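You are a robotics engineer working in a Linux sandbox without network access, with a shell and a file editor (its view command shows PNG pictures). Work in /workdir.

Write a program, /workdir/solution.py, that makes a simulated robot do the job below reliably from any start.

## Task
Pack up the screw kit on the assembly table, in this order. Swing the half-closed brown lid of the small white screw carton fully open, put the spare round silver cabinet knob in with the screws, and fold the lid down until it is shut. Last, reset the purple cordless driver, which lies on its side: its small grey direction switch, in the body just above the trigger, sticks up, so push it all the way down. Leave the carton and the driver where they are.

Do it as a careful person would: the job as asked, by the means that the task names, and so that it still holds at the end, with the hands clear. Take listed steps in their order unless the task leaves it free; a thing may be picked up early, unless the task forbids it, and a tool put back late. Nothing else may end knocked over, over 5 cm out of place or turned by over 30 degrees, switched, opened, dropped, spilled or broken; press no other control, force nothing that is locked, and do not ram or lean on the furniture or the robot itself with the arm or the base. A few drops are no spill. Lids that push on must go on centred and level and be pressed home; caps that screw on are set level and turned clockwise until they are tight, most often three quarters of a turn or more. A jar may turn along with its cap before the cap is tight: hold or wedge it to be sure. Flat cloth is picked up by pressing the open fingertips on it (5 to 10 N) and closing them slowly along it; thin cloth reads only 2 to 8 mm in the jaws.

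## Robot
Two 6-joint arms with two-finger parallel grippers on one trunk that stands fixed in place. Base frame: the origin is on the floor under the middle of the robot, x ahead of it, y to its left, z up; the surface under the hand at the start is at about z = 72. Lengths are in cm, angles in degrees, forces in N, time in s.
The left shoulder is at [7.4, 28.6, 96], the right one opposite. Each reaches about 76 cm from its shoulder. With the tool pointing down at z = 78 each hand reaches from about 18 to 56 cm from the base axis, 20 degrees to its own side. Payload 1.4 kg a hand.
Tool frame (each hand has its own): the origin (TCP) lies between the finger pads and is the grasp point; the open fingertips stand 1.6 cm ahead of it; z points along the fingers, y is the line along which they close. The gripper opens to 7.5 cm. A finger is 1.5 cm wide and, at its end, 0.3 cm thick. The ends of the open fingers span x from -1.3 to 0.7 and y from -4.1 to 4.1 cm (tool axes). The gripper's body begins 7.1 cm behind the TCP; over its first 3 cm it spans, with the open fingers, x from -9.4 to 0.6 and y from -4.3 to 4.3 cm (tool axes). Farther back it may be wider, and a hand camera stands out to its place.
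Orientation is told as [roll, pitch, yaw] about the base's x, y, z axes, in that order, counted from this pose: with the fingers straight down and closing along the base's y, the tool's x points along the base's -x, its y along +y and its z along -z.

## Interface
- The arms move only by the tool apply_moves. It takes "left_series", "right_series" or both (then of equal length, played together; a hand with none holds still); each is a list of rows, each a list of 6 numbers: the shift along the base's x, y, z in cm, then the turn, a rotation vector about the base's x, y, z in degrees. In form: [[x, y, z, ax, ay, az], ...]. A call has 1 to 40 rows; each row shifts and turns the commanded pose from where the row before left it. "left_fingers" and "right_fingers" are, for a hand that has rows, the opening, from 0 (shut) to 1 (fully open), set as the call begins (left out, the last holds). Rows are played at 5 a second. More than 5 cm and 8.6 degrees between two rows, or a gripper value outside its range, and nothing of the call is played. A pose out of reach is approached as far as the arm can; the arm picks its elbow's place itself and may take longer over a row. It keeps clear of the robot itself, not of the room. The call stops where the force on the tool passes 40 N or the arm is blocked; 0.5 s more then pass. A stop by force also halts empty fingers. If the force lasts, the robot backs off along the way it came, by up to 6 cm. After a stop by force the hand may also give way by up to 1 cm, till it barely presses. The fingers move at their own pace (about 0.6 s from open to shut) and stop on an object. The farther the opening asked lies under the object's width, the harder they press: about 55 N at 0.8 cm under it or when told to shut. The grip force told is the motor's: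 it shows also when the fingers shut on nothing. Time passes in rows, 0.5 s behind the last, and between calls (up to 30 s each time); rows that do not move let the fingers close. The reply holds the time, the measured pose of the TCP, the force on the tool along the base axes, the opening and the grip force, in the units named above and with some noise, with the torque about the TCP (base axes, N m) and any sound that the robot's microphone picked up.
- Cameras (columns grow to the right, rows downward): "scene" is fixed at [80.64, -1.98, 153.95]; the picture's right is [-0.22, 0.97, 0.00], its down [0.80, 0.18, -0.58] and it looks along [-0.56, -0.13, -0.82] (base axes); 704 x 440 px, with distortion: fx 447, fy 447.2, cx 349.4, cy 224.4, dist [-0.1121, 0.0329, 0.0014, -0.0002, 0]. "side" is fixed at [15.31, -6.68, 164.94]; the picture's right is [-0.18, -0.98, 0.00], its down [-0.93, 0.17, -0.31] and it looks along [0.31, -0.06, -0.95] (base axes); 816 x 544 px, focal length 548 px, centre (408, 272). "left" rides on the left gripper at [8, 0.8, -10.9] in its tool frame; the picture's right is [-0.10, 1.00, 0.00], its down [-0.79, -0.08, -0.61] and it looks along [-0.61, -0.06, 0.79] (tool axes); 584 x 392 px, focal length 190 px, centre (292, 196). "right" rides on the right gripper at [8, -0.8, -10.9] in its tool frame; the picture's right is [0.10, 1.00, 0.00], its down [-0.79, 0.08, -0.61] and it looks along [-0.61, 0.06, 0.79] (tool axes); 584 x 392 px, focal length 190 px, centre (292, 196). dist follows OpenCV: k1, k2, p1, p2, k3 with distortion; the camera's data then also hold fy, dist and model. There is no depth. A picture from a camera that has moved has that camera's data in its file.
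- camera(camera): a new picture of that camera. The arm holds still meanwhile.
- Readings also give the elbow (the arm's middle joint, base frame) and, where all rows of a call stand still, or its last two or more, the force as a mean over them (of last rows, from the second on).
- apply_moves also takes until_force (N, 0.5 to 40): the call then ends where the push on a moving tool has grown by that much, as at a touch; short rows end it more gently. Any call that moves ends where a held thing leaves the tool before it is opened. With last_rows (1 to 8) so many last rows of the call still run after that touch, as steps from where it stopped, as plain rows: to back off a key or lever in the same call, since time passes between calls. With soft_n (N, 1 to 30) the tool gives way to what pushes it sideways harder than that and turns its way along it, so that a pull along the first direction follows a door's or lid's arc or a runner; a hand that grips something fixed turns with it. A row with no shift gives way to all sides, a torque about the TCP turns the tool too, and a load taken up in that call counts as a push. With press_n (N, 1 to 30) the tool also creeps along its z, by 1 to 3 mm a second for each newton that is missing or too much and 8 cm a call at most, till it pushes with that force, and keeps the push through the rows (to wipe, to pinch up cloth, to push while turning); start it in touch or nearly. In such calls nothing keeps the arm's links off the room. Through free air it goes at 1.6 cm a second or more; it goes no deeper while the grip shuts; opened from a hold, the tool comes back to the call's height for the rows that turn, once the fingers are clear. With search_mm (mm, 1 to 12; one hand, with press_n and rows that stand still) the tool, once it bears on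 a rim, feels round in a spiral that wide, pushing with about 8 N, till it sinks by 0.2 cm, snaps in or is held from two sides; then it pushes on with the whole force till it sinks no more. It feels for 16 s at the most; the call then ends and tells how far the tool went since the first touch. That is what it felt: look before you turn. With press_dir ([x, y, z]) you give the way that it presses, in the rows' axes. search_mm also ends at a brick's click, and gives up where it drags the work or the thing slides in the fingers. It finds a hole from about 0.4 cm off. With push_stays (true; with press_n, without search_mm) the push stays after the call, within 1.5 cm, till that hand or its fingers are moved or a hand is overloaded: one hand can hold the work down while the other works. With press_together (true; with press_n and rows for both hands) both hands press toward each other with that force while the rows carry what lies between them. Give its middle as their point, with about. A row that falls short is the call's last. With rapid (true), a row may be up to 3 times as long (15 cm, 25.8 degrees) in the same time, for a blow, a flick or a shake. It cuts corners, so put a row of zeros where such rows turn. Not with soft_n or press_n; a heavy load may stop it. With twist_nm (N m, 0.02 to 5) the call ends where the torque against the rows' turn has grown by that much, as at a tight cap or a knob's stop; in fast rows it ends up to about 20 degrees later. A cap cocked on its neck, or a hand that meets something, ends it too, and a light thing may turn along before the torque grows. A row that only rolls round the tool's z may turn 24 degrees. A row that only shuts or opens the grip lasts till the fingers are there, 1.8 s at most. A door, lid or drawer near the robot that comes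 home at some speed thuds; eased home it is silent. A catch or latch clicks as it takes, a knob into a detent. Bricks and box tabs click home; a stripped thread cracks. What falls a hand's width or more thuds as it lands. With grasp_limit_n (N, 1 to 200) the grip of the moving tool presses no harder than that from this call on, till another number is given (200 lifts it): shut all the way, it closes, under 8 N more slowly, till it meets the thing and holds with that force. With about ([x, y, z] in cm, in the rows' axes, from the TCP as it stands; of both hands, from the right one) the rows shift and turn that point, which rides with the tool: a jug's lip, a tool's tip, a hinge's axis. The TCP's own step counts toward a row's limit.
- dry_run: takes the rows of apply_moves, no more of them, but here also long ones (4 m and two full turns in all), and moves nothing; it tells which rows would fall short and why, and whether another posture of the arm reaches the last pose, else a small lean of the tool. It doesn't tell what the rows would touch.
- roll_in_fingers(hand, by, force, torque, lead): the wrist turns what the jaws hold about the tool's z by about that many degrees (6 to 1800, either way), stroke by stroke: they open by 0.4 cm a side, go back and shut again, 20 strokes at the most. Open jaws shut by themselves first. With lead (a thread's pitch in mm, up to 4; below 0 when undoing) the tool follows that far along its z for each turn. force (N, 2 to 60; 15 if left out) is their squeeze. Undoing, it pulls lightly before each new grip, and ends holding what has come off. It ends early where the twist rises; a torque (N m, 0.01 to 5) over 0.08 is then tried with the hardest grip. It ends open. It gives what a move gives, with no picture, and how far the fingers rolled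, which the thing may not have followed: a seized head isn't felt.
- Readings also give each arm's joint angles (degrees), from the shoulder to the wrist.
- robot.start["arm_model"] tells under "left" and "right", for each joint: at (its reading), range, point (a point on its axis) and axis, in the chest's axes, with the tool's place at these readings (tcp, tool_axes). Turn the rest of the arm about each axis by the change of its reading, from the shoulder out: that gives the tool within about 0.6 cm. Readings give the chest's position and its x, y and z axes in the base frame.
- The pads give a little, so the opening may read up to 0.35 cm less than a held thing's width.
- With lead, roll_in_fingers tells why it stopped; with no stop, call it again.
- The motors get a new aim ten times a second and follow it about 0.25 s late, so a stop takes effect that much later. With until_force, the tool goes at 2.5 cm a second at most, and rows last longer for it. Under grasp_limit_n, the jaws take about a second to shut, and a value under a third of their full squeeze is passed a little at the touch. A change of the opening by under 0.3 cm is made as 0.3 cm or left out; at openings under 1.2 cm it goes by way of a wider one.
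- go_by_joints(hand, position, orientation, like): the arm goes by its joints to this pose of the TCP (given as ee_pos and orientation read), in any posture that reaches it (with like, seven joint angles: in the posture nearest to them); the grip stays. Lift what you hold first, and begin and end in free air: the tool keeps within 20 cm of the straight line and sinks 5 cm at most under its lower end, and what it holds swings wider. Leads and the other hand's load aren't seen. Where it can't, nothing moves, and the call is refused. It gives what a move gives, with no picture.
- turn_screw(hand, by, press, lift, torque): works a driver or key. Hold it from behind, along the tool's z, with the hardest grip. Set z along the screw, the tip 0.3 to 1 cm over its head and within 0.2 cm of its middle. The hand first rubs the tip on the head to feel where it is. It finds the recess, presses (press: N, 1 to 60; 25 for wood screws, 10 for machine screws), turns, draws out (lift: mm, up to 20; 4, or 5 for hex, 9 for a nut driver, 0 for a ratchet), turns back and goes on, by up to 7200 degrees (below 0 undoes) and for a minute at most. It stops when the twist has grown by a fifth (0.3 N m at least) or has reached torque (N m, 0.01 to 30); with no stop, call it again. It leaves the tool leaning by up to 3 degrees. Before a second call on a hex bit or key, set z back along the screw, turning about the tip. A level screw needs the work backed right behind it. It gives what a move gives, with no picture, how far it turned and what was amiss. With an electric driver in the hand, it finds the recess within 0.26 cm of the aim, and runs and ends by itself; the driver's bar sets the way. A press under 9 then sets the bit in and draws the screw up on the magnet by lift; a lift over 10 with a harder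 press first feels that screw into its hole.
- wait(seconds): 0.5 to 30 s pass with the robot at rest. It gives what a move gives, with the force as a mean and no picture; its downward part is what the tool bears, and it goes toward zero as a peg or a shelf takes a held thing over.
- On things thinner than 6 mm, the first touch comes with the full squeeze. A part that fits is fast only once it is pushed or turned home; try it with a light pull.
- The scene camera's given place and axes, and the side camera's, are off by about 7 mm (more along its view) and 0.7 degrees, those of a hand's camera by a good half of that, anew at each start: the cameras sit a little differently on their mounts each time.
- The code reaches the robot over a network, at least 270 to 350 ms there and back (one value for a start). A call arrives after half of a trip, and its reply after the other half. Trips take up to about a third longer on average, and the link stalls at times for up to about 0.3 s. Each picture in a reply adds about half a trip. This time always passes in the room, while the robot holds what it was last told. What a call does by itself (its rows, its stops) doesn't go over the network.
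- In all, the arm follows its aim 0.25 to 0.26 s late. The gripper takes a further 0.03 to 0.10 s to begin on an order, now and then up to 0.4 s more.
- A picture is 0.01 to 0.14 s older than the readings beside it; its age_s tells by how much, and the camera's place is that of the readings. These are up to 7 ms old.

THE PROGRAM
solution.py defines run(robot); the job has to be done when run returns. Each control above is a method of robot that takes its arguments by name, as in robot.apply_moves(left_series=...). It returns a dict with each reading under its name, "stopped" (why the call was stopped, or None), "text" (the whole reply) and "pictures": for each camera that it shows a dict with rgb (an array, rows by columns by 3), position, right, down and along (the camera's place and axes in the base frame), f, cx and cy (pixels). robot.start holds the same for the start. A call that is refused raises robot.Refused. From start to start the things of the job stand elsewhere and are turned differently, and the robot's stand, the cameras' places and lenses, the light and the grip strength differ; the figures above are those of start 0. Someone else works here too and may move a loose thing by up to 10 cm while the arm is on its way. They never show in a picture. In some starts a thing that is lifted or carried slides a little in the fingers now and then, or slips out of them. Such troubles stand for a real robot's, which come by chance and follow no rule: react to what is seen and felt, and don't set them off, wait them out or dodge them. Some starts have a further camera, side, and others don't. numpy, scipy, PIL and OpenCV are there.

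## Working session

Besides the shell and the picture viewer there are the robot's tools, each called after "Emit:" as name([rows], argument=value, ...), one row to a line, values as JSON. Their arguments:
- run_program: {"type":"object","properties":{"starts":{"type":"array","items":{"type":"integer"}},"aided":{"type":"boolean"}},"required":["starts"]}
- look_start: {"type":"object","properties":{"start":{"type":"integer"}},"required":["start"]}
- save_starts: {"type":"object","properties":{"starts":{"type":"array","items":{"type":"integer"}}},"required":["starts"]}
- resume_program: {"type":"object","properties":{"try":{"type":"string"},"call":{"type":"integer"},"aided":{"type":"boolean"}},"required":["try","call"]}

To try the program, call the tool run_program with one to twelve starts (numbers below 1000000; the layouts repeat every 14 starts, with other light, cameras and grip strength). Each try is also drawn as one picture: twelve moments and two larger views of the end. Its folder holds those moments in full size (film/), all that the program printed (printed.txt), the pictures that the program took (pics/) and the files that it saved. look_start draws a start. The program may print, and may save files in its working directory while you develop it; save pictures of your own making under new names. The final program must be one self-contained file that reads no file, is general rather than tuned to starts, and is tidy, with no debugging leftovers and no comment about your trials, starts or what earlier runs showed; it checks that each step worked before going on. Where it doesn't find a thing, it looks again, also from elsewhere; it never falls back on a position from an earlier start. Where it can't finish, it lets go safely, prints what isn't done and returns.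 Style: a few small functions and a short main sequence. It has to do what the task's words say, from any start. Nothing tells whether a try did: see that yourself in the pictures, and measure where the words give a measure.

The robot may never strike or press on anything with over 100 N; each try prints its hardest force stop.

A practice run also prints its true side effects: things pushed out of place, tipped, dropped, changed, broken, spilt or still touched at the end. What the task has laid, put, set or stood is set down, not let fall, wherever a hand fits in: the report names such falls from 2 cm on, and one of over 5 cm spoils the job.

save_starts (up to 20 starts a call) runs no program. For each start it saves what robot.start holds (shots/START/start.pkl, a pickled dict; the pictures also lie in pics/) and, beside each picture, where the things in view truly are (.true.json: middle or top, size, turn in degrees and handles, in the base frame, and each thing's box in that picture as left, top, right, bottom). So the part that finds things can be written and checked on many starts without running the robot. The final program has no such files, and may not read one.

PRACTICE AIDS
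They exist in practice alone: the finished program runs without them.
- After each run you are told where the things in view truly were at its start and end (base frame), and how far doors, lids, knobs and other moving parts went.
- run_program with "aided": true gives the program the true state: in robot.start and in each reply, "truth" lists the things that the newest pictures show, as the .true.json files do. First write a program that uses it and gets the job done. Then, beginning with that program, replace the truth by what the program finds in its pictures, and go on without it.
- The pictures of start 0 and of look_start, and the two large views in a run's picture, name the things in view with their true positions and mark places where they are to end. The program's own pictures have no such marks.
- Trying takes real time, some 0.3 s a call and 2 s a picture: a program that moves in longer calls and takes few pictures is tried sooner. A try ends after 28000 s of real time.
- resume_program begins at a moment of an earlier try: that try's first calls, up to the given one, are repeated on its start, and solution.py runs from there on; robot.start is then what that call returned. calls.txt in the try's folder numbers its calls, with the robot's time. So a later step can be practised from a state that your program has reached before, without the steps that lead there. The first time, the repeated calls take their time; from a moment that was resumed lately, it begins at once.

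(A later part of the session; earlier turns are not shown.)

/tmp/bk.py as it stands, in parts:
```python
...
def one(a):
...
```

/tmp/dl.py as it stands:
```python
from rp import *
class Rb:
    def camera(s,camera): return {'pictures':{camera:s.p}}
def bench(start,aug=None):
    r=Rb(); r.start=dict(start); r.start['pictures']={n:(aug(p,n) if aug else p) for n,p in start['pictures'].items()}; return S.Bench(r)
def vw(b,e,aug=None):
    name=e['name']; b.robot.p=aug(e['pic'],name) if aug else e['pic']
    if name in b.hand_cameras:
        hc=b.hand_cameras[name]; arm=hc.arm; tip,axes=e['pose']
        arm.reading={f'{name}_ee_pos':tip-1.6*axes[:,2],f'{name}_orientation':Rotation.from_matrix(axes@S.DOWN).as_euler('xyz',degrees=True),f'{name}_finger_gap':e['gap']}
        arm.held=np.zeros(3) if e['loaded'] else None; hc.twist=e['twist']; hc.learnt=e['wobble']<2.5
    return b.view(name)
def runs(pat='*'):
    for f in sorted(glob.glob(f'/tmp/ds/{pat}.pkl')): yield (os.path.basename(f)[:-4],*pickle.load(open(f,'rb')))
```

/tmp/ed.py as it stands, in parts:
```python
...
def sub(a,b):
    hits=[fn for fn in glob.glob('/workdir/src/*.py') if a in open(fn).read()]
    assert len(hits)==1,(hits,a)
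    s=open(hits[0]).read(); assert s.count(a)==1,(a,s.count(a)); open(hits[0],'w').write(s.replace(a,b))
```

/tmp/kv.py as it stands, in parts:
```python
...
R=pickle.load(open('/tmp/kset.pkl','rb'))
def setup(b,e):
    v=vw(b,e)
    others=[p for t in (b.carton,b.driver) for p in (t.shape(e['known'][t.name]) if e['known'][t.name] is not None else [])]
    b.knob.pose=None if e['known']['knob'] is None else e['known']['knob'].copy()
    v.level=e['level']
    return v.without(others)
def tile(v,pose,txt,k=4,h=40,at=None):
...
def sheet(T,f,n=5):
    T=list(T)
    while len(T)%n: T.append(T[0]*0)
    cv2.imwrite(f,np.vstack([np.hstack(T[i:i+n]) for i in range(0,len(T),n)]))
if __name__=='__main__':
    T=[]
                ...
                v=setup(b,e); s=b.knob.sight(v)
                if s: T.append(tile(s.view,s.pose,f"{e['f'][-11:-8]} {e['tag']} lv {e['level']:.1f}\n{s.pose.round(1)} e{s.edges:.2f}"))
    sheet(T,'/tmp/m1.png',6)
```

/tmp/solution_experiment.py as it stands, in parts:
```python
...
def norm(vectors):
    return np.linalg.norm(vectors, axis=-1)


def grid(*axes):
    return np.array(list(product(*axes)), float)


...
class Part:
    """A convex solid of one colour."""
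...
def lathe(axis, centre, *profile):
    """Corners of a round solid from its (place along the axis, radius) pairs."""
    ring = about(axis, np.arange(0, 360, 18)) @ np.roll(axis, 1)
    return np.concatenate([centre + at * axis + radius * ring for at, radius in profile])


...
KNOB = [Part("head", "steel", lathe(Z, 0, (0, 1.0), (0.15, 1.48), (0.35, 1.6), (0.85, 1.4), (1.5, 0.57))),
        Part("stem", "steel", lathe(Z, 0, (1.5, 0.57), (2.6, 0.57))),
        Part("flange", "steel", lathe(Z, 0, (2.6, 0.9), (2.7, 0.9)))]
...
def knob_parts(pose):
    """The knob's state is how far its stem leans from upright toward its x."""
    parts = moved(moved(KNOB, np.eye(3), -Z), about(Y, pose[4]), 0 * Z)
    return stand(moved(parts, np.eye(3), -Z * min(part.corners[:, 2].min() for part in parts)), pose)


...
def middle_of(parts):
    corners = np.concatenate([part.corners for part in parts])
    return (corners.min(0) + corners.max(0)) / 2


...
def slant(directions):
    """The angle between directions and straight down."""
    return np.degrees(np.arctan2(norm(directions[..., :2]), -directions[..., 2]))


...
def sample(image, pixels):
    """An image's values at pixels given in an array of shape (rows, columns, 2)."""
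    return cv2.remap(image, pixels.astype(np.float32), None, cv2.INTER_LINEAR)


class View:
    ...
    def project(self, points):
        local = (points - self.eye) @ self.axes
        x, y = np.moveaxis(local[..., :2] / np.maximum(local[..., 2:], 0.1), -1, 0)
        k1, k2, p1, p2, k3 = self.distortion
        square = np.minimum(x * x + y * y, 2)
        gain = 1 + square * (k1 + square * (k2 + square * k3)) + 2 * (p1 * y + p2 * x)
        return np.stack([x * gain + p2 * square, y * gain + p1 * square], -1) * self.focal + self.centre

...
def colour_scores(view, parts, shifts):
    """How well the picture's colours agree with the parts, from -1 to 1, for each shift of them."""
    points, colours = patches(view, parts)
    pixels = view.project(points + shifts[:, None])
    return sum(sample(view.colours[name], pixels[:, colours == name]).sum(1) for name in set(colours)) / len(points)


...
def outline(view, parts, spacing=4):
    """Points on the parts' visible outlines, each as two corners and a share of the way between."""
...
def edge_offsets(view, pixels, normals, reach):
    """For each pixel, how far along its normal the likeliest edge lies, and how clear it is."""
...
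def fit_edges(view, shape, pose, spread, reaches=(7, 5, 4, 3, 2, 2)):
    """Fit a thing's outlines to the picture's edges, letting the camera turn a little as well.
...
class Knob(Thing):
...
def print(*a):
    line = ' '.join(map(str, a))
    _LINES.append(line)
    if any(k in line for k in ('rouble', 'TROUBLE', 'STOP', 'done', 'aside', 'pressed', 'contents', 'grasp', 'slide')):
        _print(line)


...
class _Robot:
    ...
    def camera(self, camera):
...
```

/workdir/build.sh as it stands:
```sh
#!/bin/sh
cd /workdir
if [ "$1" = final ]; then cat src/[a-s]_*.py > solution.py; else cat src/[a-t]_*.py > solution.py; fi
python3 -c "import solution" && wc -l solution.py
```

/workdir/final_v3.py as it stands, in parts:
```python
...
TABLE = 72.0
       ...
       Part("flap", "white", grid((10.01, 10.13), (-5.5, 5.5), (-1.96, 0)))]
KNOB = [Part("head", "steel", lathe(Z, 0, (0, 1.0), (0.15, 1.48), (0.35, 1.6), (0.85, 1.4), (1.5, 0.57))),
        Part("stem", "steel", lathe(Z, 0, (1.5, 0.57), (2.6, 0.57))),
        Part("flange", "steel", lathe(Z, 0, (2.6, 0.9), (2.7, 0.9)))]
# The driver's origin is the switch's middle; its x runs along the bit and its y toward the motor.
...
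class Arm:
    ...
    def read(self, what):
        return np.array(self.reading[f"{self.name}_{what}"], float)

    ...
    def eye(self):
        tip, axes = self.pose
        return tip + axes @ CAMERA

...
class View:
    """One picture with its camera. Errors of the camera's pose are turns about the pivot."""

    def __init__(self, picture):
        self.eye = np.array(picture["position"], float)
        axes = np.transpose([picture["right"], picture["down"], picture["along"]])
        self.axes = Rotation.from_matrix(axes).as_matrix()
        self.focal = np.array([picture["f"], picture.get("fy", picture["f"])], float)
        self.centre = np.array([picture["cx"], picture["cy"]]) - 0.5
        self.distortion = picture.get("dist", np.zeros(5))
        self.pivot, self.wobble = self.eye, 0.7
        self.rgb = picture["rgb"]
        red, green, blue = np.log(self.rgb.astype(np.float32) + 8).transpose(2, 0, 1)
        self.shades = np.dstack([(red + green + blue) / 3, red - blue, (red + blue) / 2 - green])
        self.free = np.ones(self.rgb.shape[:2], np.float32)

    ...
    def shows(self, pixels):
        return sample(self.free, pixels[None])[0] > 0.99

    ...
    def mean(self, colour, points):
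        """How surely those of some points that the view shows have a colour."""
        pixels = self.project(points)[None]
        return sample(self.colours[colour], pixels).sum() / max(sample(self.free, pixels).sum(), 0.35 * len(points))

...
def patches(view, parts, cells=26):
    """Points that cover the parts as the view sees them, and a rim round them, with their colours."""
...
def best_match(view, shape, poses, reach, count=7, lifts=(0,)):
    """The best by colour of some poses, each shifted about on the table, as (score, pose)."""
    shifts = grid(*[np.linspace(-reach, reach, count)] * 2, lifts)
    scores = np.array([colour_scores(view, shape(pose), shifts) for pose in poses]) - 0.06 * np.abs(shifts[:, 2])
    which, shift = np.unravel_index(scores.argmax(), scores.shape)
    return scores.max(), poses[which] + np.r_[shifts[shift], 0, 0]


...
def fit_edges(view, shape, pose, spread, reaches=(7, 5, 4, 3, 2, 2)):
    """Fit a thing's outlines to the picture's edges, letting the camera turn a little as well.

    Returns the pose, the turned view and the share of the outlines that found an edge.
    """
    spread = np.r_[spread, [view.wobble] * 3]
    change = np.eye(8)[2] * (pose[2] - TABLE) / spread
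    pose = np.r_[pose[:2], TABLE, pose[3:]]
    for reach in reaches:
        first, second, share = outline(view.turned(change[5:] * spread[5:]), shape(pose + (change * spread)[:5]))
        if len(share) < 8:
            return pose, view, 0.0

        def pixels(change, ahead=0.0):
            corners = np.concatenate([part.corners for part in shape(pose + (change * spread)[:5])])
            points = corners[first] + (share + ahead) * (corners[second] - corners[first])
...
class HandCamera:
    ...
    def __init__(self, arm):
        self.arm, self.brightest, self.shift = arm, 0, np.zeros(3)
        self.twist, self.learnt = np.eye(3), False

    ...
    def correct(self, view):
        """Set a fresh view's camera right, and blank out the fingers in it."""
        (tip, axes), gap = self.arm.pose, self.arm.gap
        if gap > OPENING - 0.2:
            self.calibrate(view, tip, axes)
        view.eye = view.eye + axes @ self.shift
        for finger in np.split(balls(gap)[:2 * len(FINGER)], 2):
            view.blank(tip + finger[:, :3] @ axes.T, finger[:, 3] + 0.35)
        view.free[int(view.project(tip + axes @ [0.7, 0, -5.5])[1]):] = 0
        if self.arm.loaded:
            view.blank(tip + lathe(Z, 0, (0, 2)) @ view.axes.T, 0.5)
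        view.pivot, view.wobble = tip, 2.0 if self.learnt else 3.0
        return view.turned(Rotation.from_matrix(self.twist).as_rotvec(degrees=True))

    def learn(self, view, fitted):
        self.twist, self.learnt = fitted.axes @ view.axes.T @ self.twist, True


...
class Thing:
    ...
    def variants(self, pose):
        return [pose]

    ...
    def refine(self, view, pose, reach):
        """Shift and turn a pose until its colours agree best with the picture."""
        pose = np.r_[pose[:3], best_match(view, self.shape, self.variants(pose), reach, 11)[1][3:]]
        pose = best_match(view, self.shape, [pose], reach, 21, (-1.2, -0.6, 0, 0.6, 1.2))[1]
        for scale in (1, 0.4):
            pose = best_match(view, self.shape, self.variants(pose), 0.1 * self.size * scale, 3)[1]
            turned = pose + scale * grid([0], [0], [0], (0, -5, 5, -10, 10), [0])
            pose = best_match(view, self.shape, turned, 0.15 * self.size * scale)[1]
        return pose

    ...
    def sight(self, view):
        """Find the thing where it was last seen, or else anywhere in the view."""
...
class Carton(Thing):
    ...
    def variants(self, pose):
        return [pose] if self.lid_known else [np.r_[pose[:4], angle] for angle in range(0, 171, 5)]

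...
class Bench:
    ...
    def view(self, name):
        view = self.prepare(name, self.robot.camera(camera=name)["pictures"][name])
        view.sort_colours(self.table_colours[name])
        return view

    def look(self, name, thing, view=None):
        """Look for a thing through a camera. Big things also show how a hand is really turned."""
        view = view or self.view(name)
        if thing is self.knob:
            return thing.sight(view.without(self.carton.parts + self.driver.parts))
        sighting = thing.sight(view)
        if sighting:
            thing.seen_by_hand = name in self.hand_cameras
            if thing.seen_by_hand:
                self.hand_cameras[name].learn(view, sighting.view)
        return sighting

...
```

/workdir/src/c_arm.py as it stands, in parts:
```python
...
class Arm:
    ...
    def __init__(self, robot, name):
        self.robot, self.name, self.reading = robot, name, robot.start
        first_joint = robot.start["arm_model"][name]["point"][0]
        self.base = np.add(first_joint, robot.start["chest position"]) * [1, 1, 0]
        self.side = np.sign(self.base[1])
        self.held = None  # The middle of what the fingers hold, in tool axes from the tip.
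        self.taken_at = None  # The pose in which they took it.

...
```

View /tmp/m1.png

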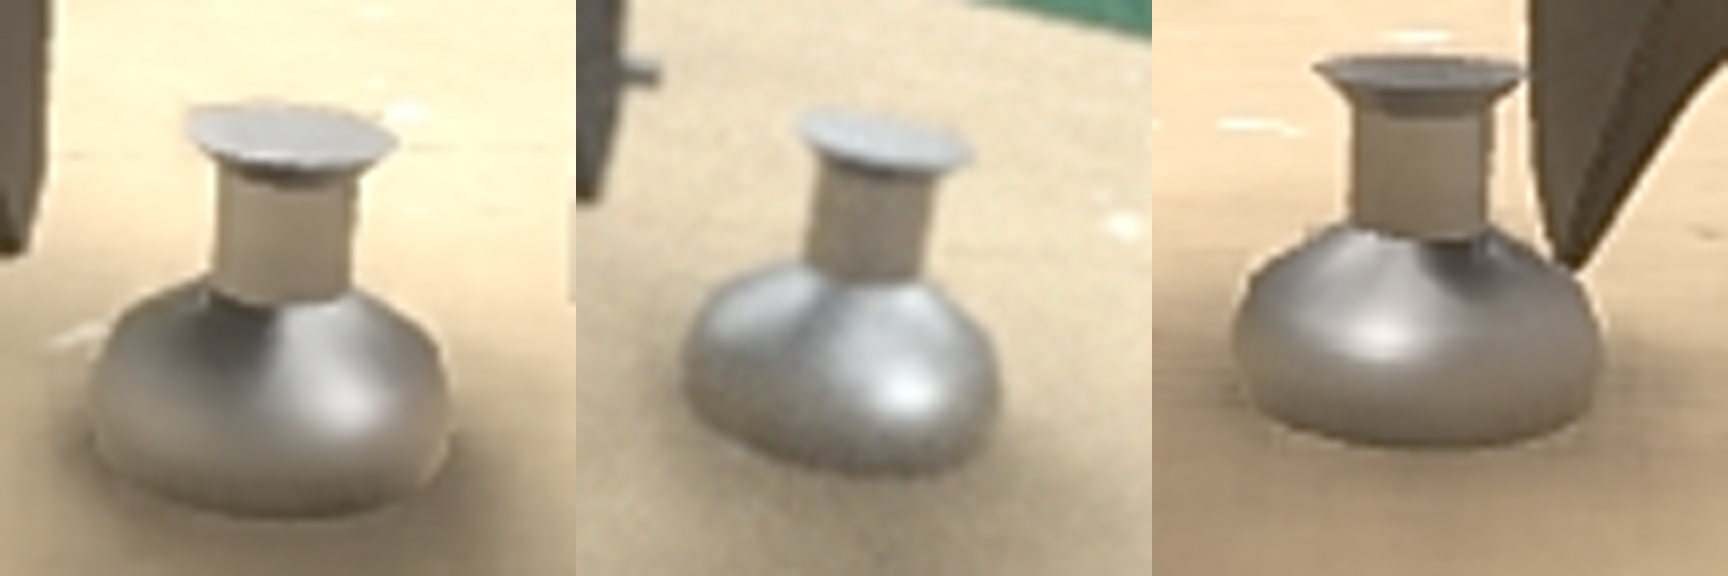

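```bash
cd /tmp && cat > kp.py <<'E'
"""Bundle-fit the knob's profile to close, flat pictures."""
from kv import *
from scipy.optimize import least_squares
def setk(q):
    r0,z1,z2,r2,z3,rs,z4,rf,H=q
    S.KNOB[:]=[S.Part("head","steel",S.lathe(S.Z,0,(0,r0),(z1,1.6),(z2,r2),(z3,rs))),S.Part("stem","steel",S.lathe(S.Z,0,(z3,rs),(z4,rs))),S.Part("flange","steel",S.lathe(S.Z,0,(z4,rs),(H,rf)))]
def corners(q,p):
    r0,z1,z2,r2,z3,rs,z4,rf,H=q
    return np.r_[S.lathe(S.Z,0,(0,r0),(z1,1.6),(z2,r2),(z3,rs)),S.lathe(S.Z,0,(z3,rs),(z4,rs)),S.lathe(S.Z,0,(z4,rs),(H,rf))]+p
if __name__=='__main__':
    print(R[0][1][0]['knob'])
    q=np.array([1.42,0.42,0.95,1.35,1.45,0.58,2.4,0.9,2.7]); setk(q)
    V=[]
    for st,o in R:
        b=None
        for e in o:
            if e['knob']['tilt']>5: continue
            true=np.r_[e['knob']['centre'][:2],72,0,0]; ray=true[:3]+S.Z-e['pic']['position']
            if S.norm(ray)>19 or S.slant(ray)<40: continue
            b=b or bench(st); v=setup(b,e)
            sh=S.grid(np.linspace(-2.4,2.4,17),np.linspace(-2.4,2.4,17),np.arange(-2,2.1,.3))
            sc=S.colour_scores(v,S.knob_parts(true),sh); p0=true+np.r_[sh[sc.argmax()],0,0]
            fits=[]
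            for k in (-1.5,-1,-.5,0,.5):
                u=(p0[:3]+2.5*S.Z-v.eye); u/=S.norm(u)
                v.wobble=0.01
                fits.append(S.fit_edges(v,S.knob_parts,p0+np.r_[k*u,0,0],[4,4,4,.001,.001],(3,2,2)))
            p,v2,ed=max(fits,key=lambda f:f[2])
            if ed>0.7: V.append([v2,p[:3],e])
    print(len(V))
    for it in range(6):
        setk(q); D=[]
        for v,p,e in V:
            f,s,sh=S.outline(v,S.knob_parts(np.r_[p,0,0]),2); C=corners(q,p)
            here=v.project(C[f]+sh*(C[s]-C[f])); n=(v.project(C[f]+(sh+.01)*(C[s]-C[f]))-here)[:,::-1]*[1,-1]; n/=S.norm(n)[:,None]+1e-12
            off,w=S.edge_offsets(v,here,n,2); D.append((f,s,sh,here+off[:,None]*n,n,np.sqrt(w)))
        def res(x):
            out=[(x[8:9]-2.7)*30]
            for k,((v,p,e),(f,s,sh,t,n,w)) in enumerate(zip(V,D)):
                C=corners(x[:9],x[9+3*k:12+3*k]); out.append(((v.project(C[f]+sh*(C[s]-C[f]))-t)*n).sum(1)*w)
            return np.concatenate(out)
        r=least_squares(res,np.r_[q,np.ravel([p for _,p,_ in V])],loss='cauchy',f_scale=0.5,max_nfev=8)
        q=r.x[:9]
        for k in range(len(V)): V[k][1]=r.x[9+3*k:12+3*k]
        print(q,r.cost,np.median(np.abs(r.fun)))
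    setk(q)
    sheet([tile(v,np.r_[p,0,0],f"{e['f'][-11:-8]} {e['tag']} lv {e['level']:.1f}\n{p.round(1)}",3) for v,p,e in V[-32:]],'/tmp/m1.png',8)
E
time python3 kp.py
```

```text
{'name': 'cabinet knob', 'centre': [60.0, 14.6, 73.3], 'size': [3.2, 3.2, 2.7], 'yaw': 123.0, 'tilt': 0, 'foot_top_z': [72.0, 74.7]}
80
[1.48 0.39 0.87 1.42 1.45 0.59 2.43 0.92 2.72] 498.93609951763676 0.25724707513765266
[1.5  0.39 0.86 1.43 1.46 0.59 2.45 0.92 2.73] 477.1991359519218 0.2541232696289768
[1.51 0.39 0.86 1.44 1.45 0.59 2.44 0.92 2.73] 469.0398843780979 0.24916334245090585
[1.51 0.4  0.86 1.44 1.46 0.59 2.45 0.92 2.74] 468.95357554434753 0.2510817570960534
[1.51 0.4  0.86 1.44 1.45 0.59 2.45 0.92 2.74] 472.2963765306324 0.25102329322669203
[1.51 0.4  0.86 1.44 1.46 0.59 2.45 0.92 2.74] 471.0794066135359 0.249778987613404
real	2m20.395s
user	2m30.016s
sys	0m1.616s
```

View /tmp/m1.png

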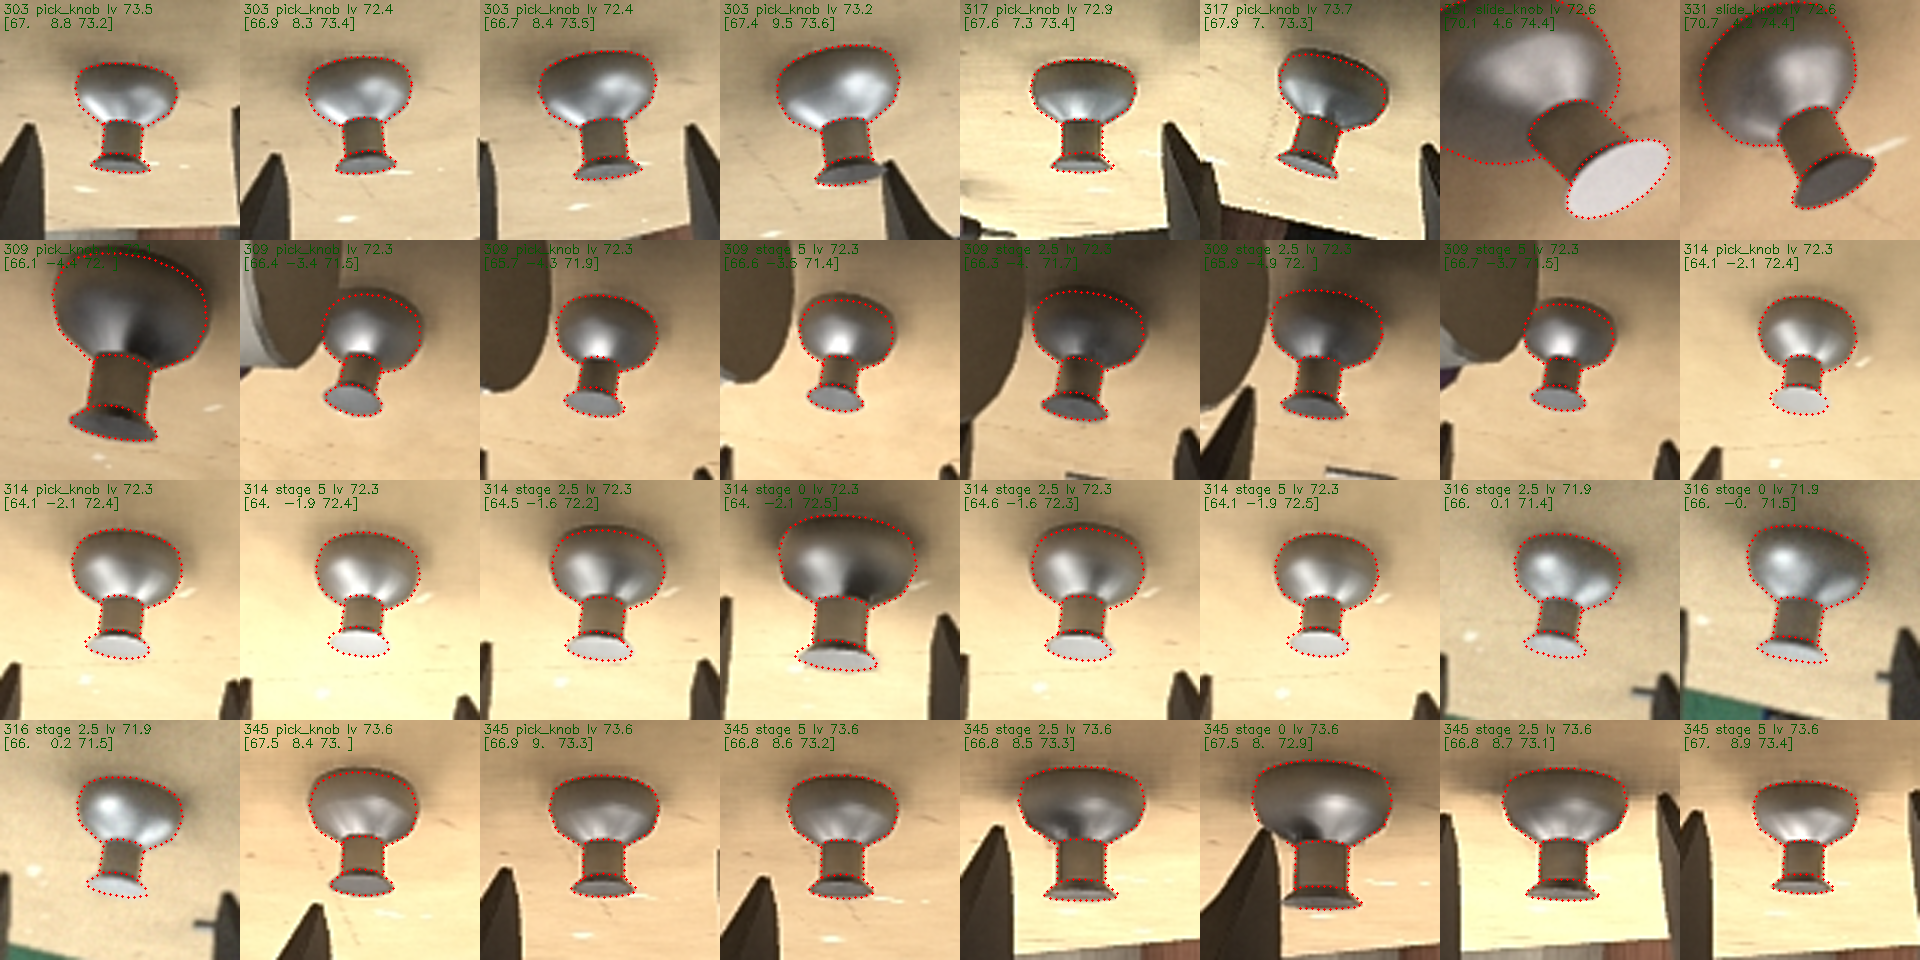

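```bash
cd /tmp && cat ed.py && cp -r /workdir/src /workdir/tools/src_v3 && python3 - <<'E'
from ed import sub
sub('''KNOB = [Part("head", "steel", lathe(Z, 0, (0, 1.0), (0.15, 1.48), (0.35, 1.6), (0.85, 1.4), (1.5, 0.57))),
        Part("stem", "steel", lathe(Z, 0, (1.5, 0.57), (2.6, 0.57))),
        Part("flange", "steel", lathe(Z, 0, (2.6, 0.9), (2.7, 0.9)))]''',
'''KNOB = [Part("head", "steel", lathe(Z, 0, (0, 1.49), (0.4, 1.59), (0.86, 1.42), (1.45, 0.58))),
        Part("stem", "steel", lathe(Z, 0, (1.45, 0.58), (2.43, 0.58))),
        Part("flange", "steel", lathe(Z, 0, (2.43, 0.58), (2.72, 0.91)))]''')
sub('''    """One picture with its camera. Errors of the camera's pose are turns about the pivot."""''',
'''    """One picture with its camera, which may be off by a turn about the pivot and sees the table at some level."""''')
sub("self.pivot, self.wobble = self.eye, 0.7","self.pivot, self.wobble, self.level = self.eye, 0.7, TABLE")
sub('''    change = np.eye(8)[2] * (pose[2] - TABLE) / spread
    pose = np.r_[pose[:2], TABLE, pose[3:]]''','''    change = np.eye(8)[2] * (pose[2] - view.level) / spread
    pose = np.r_[pose[:2], view.level, pose[3:]]''')
sub("self.twist, self.learnt = np.eye(3), False","self.twist, self.level, self.learnt = np.eye(3), TABLE, False")
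sub("view.pivot, view.wobble = tip, 2.0 if self.learnt else 3.0","view.pivot, view.wobble, view.level = tip, 2.0 if self.learnt else 3.0, self.level")
sub('''    def learn(self, view, fitted):
        self.twist, self.learnt = fitted.axes @ view.axes.T @ self.twist, True''','''    def learn(self, view, sighting):
        self.twist = sighting.view.axes @ view.axes.T @ self.twist
        self.level, self.learnt = sighting.pose[2], True''')
sub("self.hand_cameras[name].learn(view, sighting.view)","self.hand_cameras[name].learn(view, sighting)")
sub('''        pose = np.r_[pose[:3], best_match(view, self.shape, self.variants(pose), reach, 11)[1][3:]]
        pose = best_match(view, self.shape, [pose], reach, 21, (-1.2, -0.6, 0, 0.6, 1.2))[1]''',
'''        pose, lifts = np.r_[pose[:2], view.level, pose[3:]], np.linspace(-1.6, 1.6, 9)
        pose[3:] = best_match(view, self.shape, self.variants(pose), reach, 11, lifts[::2])[1][3:]
        pose = best_match(view, self.shape, [pose], reach, 21, lifts)[1]''')
E
cd /workdir && ./build.sh && cat > /tmp/ke.py <<'E'
"""Evaluate the knob finder on all close pictures."""
from kv import *
from multiprocessing import Pool
import importlib.util
if os.environ.get('OLD'):
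    sp=importlib.util.spec_from_file_location('old','/workdir/final_v3.py'); O=importlib.util.module_from_spec(sp); sp.loader.exec_module(O); S.__dict__.update({k:v for k,v in O.__dict__.items() if not k.startswith('__')})
if os.environ.get('PATCH'): exec(open(os.environ['PATCH']).read(),S.__dict__)
def job(k):
    st,o=R[k]; b=bench(st); rows=[]
    for j,e in enumerate(o):
        v=setup(b,e); t=e['knob']; true=np.r_[t['centre'][:2],72]
        if S.norm(true-v.eye)>24: continue
        if v.shows(v.project(S.patches(v,S.knob_parts(np.r_[true,0,0]))[0])).mean()<0.6: continue
        s=b.knob.sight(v); p=s.pose if s else np.full(5,np.nan)
        rows.append([k,j,int(e['f'].split('start')[1].split('/')[0]),S.slant(true+S.Z-v.eye),t['tilt'],p[4],*(p[:3]-true),e['level']-72,s.colour if s else 0,s.edges if s else 0,e['tag'].startswith('stage')])
    return rows
def report(A):
    seen=np.isfinite(A[:,5]); wrong=seen&(np.abs(A[:,4]-A[:,5])>30); ok=seen&~wrong
    for nm,m in (('steep',A[:,3]<45),('flat',A[:,3]>=45)):
        print(nm,m.sum(),'unseen',(m&~seen).sum(),'wrong stance',(m&wrong).sum(),'z-level',np.percentile((A[:,8]-A[:,9])[m&ok],[5,25,50,75,95]),'xy',np.percentile(S.norm(A[m&ok,6:8]),[50,90,100]),'edges %.3f'%A[m&ok,11].mean())
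    for s in np.unique(A[A[:,12]>0,2]):
        m=(A[:,2]==s)&(A[:,12]>0)&seen; print(int(s),A[m,6:9].mean(0),'spread',A[m,6:9].std(0),end=' | ')
    print(); print(A[wrong|~seen][:,:9])
if __name__=='__main__':
    with Pool(2) as p: A=np.array(sum(p.map(job,range(len(R)),1),[]),float)
    np.save(f'/tmp/ke_{sys.argv[1]}.npy',A); report(A)
E
cd /tmp && time OLD=1 python3 ke.py old && time python3 ke.py v1
```

```text
import re,glob
def sub(a,b):
    hits=[fn for fn in glob.glob('/workdir/src/*.py') if a in open(fn).read()]
    assert len(hits)==1,(hits,a)
    s=open(hits[0]).read(); assert s.count(a)==1,(a,s.count(a)); open(hits[0],'w').write(s.replace(a,b))
1707 solution.py
steep 219 unseen 7 wrong stance 4 z-level [-0.89 -0.39 -0.06  0.15  0.57] xy [0.36 0.99 1.73] edges 0.794
flat 92 unseen 6 wrong stance 19 z-level [-0.5  -0.25  0.03  0.31  0.56] xy [0.81 1.8  5.65] edges 0.795
309 [0.62 0.52 0.04] spread [0.48 0.3  0.15] | 314 [0.71 0.78 0.39] spread [0.3  0.21 0.14] | 316 [-0.08 -0.41 -0.26] spread [0.43 0.28 0.15] | 319 [ 0.01 -0.64 -0.38] spread [0.06 0.11 0.1 ] | 345 [ 1.98 -2.7  -0.13] spread [0.35 0.73 0.22] | 
[[  2.     2.   102.    29.27   0.   107.     0.28   0.49  -0.25]
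 [ 22.     3.    11.    24.34   0.      nan    nan    nan    nan]
 [ 22.     4.    11.    13.33   0.   107.     0.22   0.34  -0.04]
 [ 53.     0.   302.    59.24   0.   107.     0.3   -1.7    0.03]
 [ 69.    14.   309.    69.91   0.   107.     0.29  -0.68  -0.01]
 [ 72.    11.   351.    74.63   0.      nan    nan    nan    nan]
 [ 72.    12.   351.    74.91   0.      nan    nan    nan    nan]
 [ 72.    13.   351.    71.6    0.      nan    nan    nan    nan]
 [ 72.    14.   351.    75.09   0.      nan    nan    nan    nan]
 [ 72.    18.   351.    37.03   0.      nan    nan    nan    nan]
 [ 72.    19.   351.    39.43   0.      nan    nan    nan    nan]
 [ 72.    22.   351.    35.98   0.      nan    nan    nan    nan]
 [ 72.    24.   351.    36.13   0.      nan    nan    nan    nan]
 [ 72.    26.   351.    60.74   0.   107.     0.61   0.67  -0.14]
 [ 72.    28.   351.    36.64   0.      nan    nan    nan    nan]
 [ 72.    30.   351.    63.46   0.   107.     0.85   0.68  -0.28]
 [ 72.    34.   351.    65.03   0.   107.     0.5    0.4   -0.15]
 [ 72.    36.   351.    39.06   0.      nan    nan    nan    nan]
 [ 75.     0.   303.    60.47   0.   107.     1.86  -1.88  -0.22]
 [ 75.     1.   303.    68.53   0.   107.     1.76  -2.17  -0.11]
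 [ 75.     2.   303.    64.44   0.   107.     1.95  -2.91  -0.31]
 [ 75.     3.   303.    66.62   0.   107.     2.95  -4.53  -0.48]
 [ 75.     4.   303.    62.01   0.   107.     2.82  -3.48  -0.44]
 [ 76.     3.   317.    67.37   0.      nan    nan    nan    nan]
 [ 76.     4.   317.    67.46   0.      nan    nan    nan    nan]
 [ 77.     0.   331.    69.66   0.   107.     2.69  -2.84  -0.06]
 [ 77.     1.   331.    44.22   0.   107.    -0.61  -3.47  -0.17]
 [ 77.     2.   331.    49.41   0.   107.     1.87  -4.13  -0.12]
 [ 81.     0.   316.    25.62   0.   180.    -0.17  -0.85  -0.12]
 [ 83.     1.   345.    64.96   0.   107.     1.72  -2.02  -0.24]
 [ 83.     2.   345.    62.79   0.   107.     1.7   -1.95  -0.16]
 [ 83.     3.   345.    64.17   0.   107.     1.72  -2.61  -0.28]
 [ 83.     4.   345.    67.57   0.   107.     2.05  -3.54  -0.01]
 [ 83.     5.   345.    67.24   0.   107.     1.97  -2.42   0.11]
 [ 83.     6.   345.    68.89   0.   107.     2.71  -3.8   -0.52]
 [ 83.     7.   345.    68.     0.   107.     1.75  -1.91   0.08]]
steep 219 unseen 5 wrong stance 6 z-level [-0.57 -0.26 -0.06  0.12  0.41] xy [0.33 0.87 1.65] edges 0.836
flat 92 unseen 4 wrong stance 6 z-level [-0.64 -0.33 -0.06  0.2   0.6 ] xy [0.84 2.55 4.24] edges 0.891
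309 [0.49 0.38 0.07] spread [0.12 0.2  0.02] | 314 [0.96 0.9  0.26] spread [0.24 0.05 0.06] | 316 [ 0.27 -0.2  -0.41] spread [0.03 0.08 0.06] | 319 [-0.11 -0.59 -0.18] spread [0.04 0.13 0.21] | 345 [ 1.18 -1.83  1.05] spread [0.43 0.73 0.21] | 
[[  2.     2.   102.    29.27   0.   180.    -0.1    0.43  -0.33]
 [ 22.     3.    11.    24.34   0.      nan    nan    nan    nan]
 [ 22.     4.    11.    13.33   0.   107.     0.02   0.36   0.45]
 [ 25.     3.     4.    30.6    0.   180.    -0.07   0.02  -0.75]
 [ 32.     4.   203.    22.24   0.   107.    -0.04  -0.01   0.55]
 [ 53.     0.   302.    59.24   0.   107.     0.54  -1.17  -0.41]
 [ 72.    12.   351.    74.91   0.      nan    nan    nan    nan]
 [ 72.    14.   351.    75.09   0.      nan    nan    nan    nan]
 [ 72.    18.   351.    37.03   0.      nan    nan    nan    nan]
 [ 72.    21.   351.    45.48   0.   107.    -0.07   0.76  -0.61]
 [ 72.    24.   351.    36.13   0.      nan    nan    nan    nan]
 [ 72.    26.   351.    60.74   0.   107.     1.24   0.72  -0.93]
 [ 72.    28.   351.    36.64   0.      nan    nan    nan    nan]
 [ 72.    30.   351.    63.46   0.   107.     2.05   0.35  -0.99]
 [ 72.    32.   351.    40.03   0.      nan    nan    nan    nan]
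 [ 72.    34.   351.    65.03   0.   107.     1.9    0.33  -0.89]
 [ 76.     4.   317.    67.46   0.      nan    nan    nan    nan]
 [ 77.     1.   331.    44.22   0.   107.    -0.62  -3.16   0.09]
 [ 77.     2.   331.    49.41   0.   107.     1.71  -3.76   0.11]
 [ 79.     6.   309.    68.29   0.      nan    nan    nan    nan]
 [ 81.     0.   316.    25.62   0.   180.    -0.07  -0.8   -0.38]]
real	0m59.539s
user	1m50.765s
sys	0m3.823s

real	1m19.000s
user	2m25.507s
sys	0m6.734s
```

```bash
cd /tmp && cat > kw.py <<'E'
from ke import *
def show(L,n=8):
    T=[]
    for k,j in L:
        st,o=R[k]; b=bench(st)
        for e in o[:j]: vw(b,e)
        e=o[j]; v=setup(b,e); last=b.knob.pose; s=b.knob.sight(v); true=np.r_[e['knob']['centre'][:2],72,0,0]
        T.append(tile(s.view if s else v,s.pose if s else true,f"{k},{j} lv {e['level']:.1f} last {last[4] if last is not None else -1:.0f}\n"+(f"{(s.pose-true).round(1)}\nc{s.colour:.2f} e{s.edges:.2f}" if s else 'unseen'),3))
    sheet(T,'/tmp/m1.png',n)
if __name__=='__main__':
    A=np.load(f'/tmp/ke_{sys.argv[1]}.npy'); bad=~(np.abs(A[:,4]-A[:,5])<30)|(S.norm(A[:,6:8])>2.4)
    show(A[bad,:2].astype(int)[:32])
E
python3 kw.py v1
```

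```text
(no output)
```

View /tmp/m1.png

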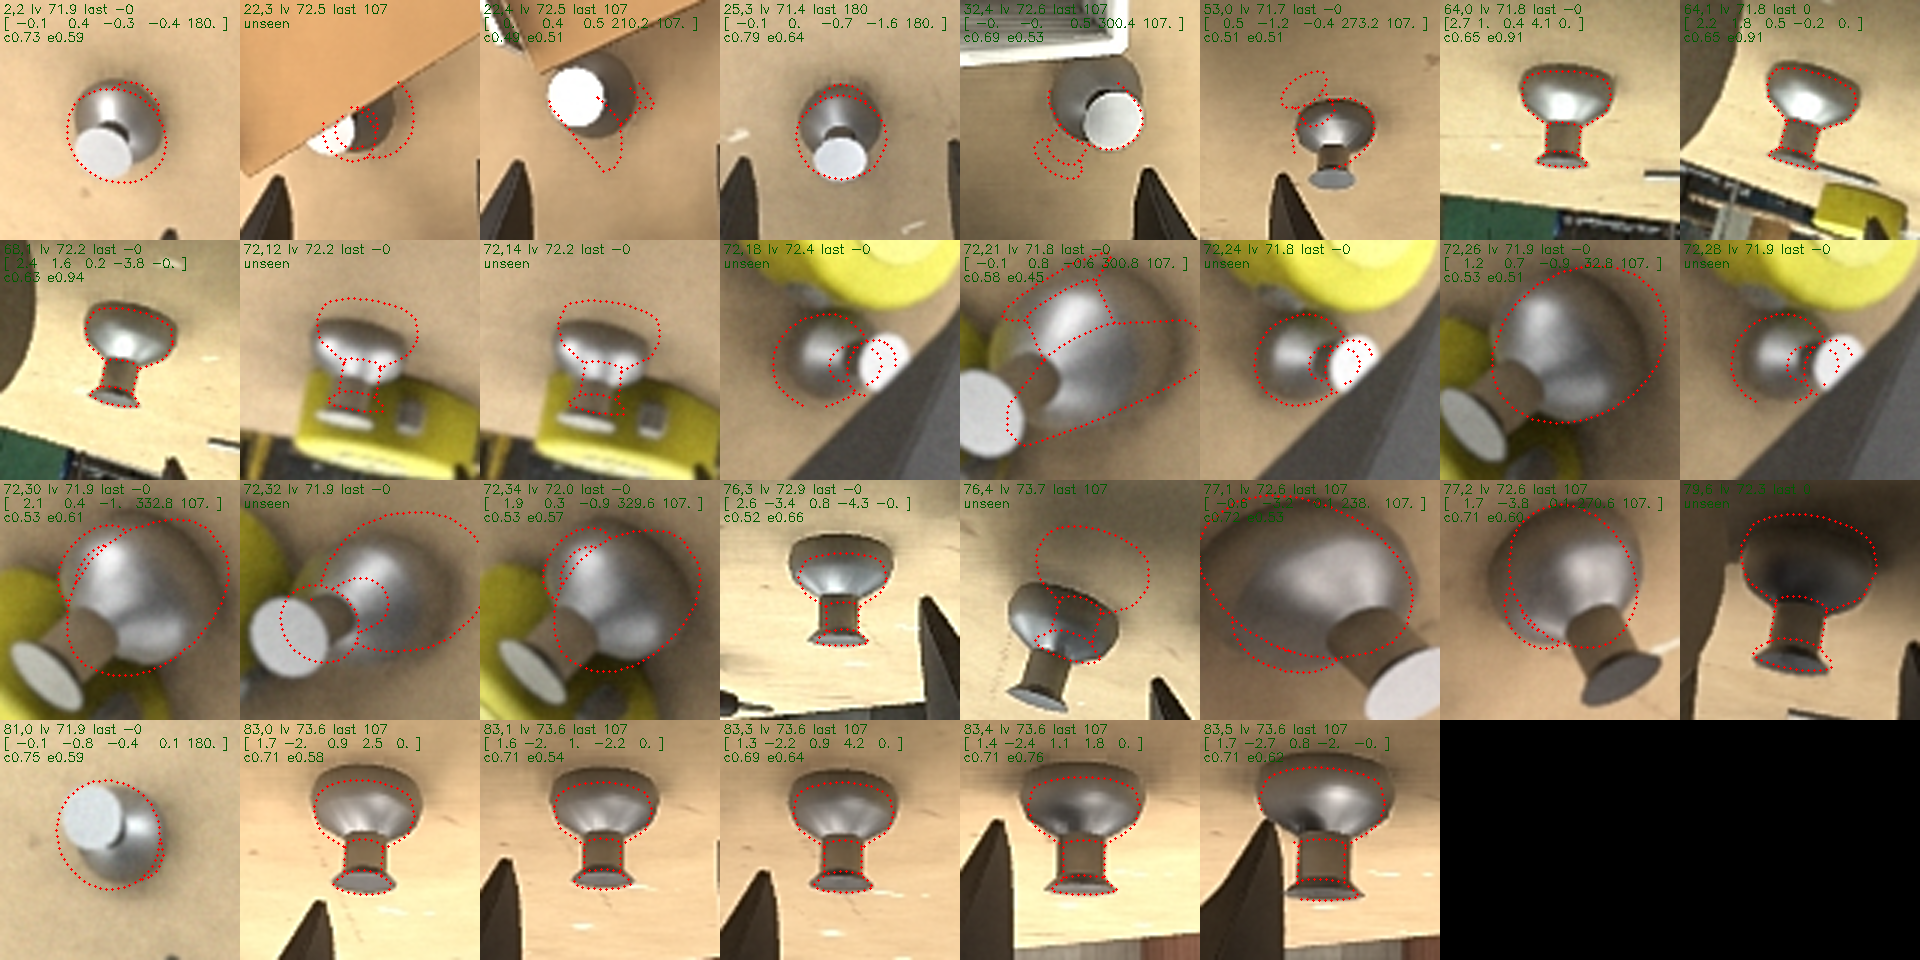

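```bash
cd /tmp && cat bk.py | head -60; cat > p2.py <<'E'
import os
SAT=float(os.environ.get('SAT',0.4)); POW=float(os.environ.get('POW',0.5)); CW=float(os.environ.get('CW',0.5)); ZW=float(os.environ.get('ZW',0.04))
def edge_scores(view, parts, shifts):
    corners = np.concatenate([part.corners for part in parts])
    first, second, share = outline(view, parts, 3)
    if len(share) < 8:
        return np.zeros(len(shifts))
    normals = (view.project(corners[second]) - view.project(corners[first]))[:, ::-1] * [1, -1]
    normals /= norm(normals)[:, None] + 1e-12
    pixels = view.project(corners[first] + share * (corners[second] - corners[first]) + shifts[:, None])
    steps = sample(view.shades, pixels + normals) - sample(view.shades, pixels - normals)
    return (np.minimum(norm(steps * [1, 1.5, 2]) / SAT, 1) ** POW).mean(1)

def _refine(self, view, pose, reach):
    found = []
    for stance in self.variants(np.r_[pose[:2], view.level]):
        stance = best_match(view, self.shape, [stance], reach, 15, (-1.2, 0, 1.2))[1]
        ray = middle_of(self.shape(stance)) - view.eye
        across = np.linspace(-0.6, 0.6, 11)
        shifts = grid(np.linspace(-3, 3, 11), across, across) @ np.linalg.svd([ray])[2]
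        scores = edge_scores(view, self.shape(stance), shifts) - ZW * (stance[2] + shifts[:, 2] - view.level) ** 2
        shift = shifts[scores.argmax()]
        found.append((scores.max() + CW * colour_scores(view, self.shape(stance), shift[None])[0], stance + np.r_[shift, 0, 0]))
    return max(found, key=lambda one: one[0])[1]
Knob.refine = _refine
E
time PATCH=p2.py python3 ke.py v2 && PATCH=p2.py python3 kw.py v2
```

```text
"""knob and driver benchmark: bk.py old|new gain..."""
import sys
if sys.argv[1]=='old':
    import importlib.util
    sp=importlib.util.spec_from_file_location('solution','/tmp/old_solution.py'); m=importlib.util.module_from_spec(sp); sys.modules['solution']=m; sp.loader.exec_module(m)
from dl import *
import multiprocessing as mp, collections
cv2.setNumThreads(1)
tag,gains=sys.argv[1],[float(g) for g in sys.argv[2:]]
PICK=[os.path.basename(f)[:-4] for f in sorted(glob.glob('/tmp/ds/*')) if os.path.basename(f)[:3] not in ('019','020','021')]
def one(a):
    run,gain=a; out=[]
    def aug(p,n): return dict(p,rgb=np.clip(p['rgb']*gain,0,255).astype(np.uint8))
    for d,start,items in runs(run):
        b=bench(start); rng=np.random.default_rng(1); n=collections.Counter()
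        for e in items:
            v=vw(b,e,aug); T=e['T']; jobs=[]
            c=T.get('carton'); c=c if c is not None and not np.isnan(c).any() else e['known'].get('carton')
            inside='knob' in T and c is not None and S.norm(T['knob'][:2]-c[:2])<7
            if e['name'] not in MOUNT:
                if e['i']<3 and d[:3]!='012': jobs=[(k,'scratch') for k in('knob','driver','carton') if k in T and not np.isnan(T[k]).any()]
            elif e['tag']=='pick_knob' and 4<e['gap']<6 and 'knob' in T and not inside: jobs=[('knob','hover')]
            elif e['tag'] in('switch_height','reset_switch') and 'driver' in T and e['gap']>7: jobs=[('driver',e['tag'])]
            for k,mode in jobs:
                n[k,mode]+=1
                if n[k,mode]>3: continue
                th=getattr(b,k); t=T[k]; b.carton.pose=c; b.carton.lid_known=False; b.driver.pose=T.get('driver',e['known'].get('driver'))
                if b.driver.pose is not None: b.driver.pose=np.r_[b.driver.pose[:4],.8]
                kn=e['known'].get('knob')
                th.pose=None if mode=='scratch' else np.r_[t[:2]+rng.normal(size=2)*.7,72,(kn[3:] if kn is not None else (0,0)) if k=='knob' else (t[3],.8)]
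                s=b.look(e['name'],th,v); err=s and S.norm(s.pose[:2]-t[:2])
                res='miss' if not s else 'wrong' if err>3 else 'ok'
                if res=='ok' and k=='knob' and mode=='hover' and (45<s.pose[4]<135)!=(45<t[4]<135): res='stance'
                if res=='ok' and mode=='switch_height':
                    h=th.switch_height(s.view)
                    if (h<.05)!=(t[4]<.05): res='height'
                out.append((d,e['i'],e['name'],gain,k+' '+mode,t,res,s and (s.colour,s.edges,err)))
    return out
if __name__=='__main__':
    with mp.Pool(2) as p: R=sum(p.map(one,[(r,g) for g in gains for r in PICK],1),[])
    pickle.dump(R,open(f'/tmp/bk_{tag}.pkl','wb'))
    for g in gains:
        for mode in sorted({r[4] for r in R}):
            X=[r for r in R if r[3]==g and r[4]==mode]; ok=np.array([r[7] for r in X if r[6]=='ok'])
            print(g,mode,dict(collections.Counter(r[6] for r in X)),'c',np.percentile(ok[:,0],[0,5,50]),'e',np.percentile(ok[:,1],[0,5,50]),'err',np.percentile(ok[:,2],[50,95]),[(r[0],r[1],r[6]) for r in X if r[6]!='ok'][:8])
steep 219 unseen 4 wrong stance 11 z-level [-0.44 -0.25 -0.05  0.13  0.47] xy [0.31 0.82 1.52] edges 0.848
flat 92 unseen 7 wrong stance 2 z-level [-0.51 -0.27  0.04  0.29  0.99] xy [0.65 1.49 2.89] edges 0.954
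309 [0.49 0.38 0.07] spread [0.12 0.2  0.02] | 314 [0.2  0.5  0.54] spread [0.09 0.06 0.06] | 316 [ 0.27 -0.2  -0.41] spread [0.03 0.08 0.06] | 319 [-0.11 -0.59 -0.18] spread [0.04 0.13 0.21] | 345 [ 0.38 -0.87  1.28] spread [0.25 0.32 0.16] | 
[[  2.     2.   102.    29.27   0.   180.    -0.17   0.47  -0.34]
 [  8.     0.   108.     6.81   0.   180.     0.31  -0.46  -1.02]
 [ 20.     0.   124.    20.82   0.   180.    -0.41   0.17  -0.63]
 [ 22.     3.    11.    24.34   0.      nan    nan    nan    nan]
 [ 22.     4.    11.    13.33   0.   107.     0.13   0.35   0.31]
 [ 22.     5.    11.    16.7    0.   180.    -0.16  -0.54   0.28]
 [ 23.     1.     4.     8.32   0.   180.     0.18   0.43  -1.66]
 [ 37.     0.   210.     6.94   0.   180.     0.83  -0.56  -1.64]
 [ 38.     0.   220.     8.68   0.   180.     0.35   0.19  -1.23]
 [ 48.     0.   233.    17.03   0.   180.     0.56  -0.5   -0.77]
 [ 53.     0.   302.    59.24   0.   107.     0.99   0.12  -0.51]
 [ 65.     0.   363.     6.22   0.   180.    -0.18  -0.03  -1.38]
 [ 72.    12.   351.    74.91   0.      nan    nan    nan    nan]
 [ 72.    14.   351.    75.09   0.      nan    nan    nan    nan]
 [ 72.    18.   351.    37.03   0.      nan    nan    nan    nan]
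 [ 72.    24.   351.    36.13   0.      nan    nan    nan    nan]
 [ 72.    26.   351.    60.74   0.   107.     1.09   0.52  -0.52]
 [ 72.    28.   351.    36.64   0.      nan    nan    nan    nan]
 [ 72.    30.   351.    63.46   0.      nan    nan    nan    nan]
 [ 72.    34.   351.    65.03   0.      nan    nan    nan    nan]
 [ 76.     3.   317.    67.37   0.      nan    nan    nan    nan]
 [ 76.     4.   317.    67.46   0.      nan    nan    nan    nan]
 [ 79.     6.   309.    68.29   0.      nan    nan    nan    nan]
 [ 81.     0.   316.    25.62   0.   180.    -0.45  -0.94  -0.2 ]]
real	1m15.092s
user	2m23.804s
sys	0m2.472s
```

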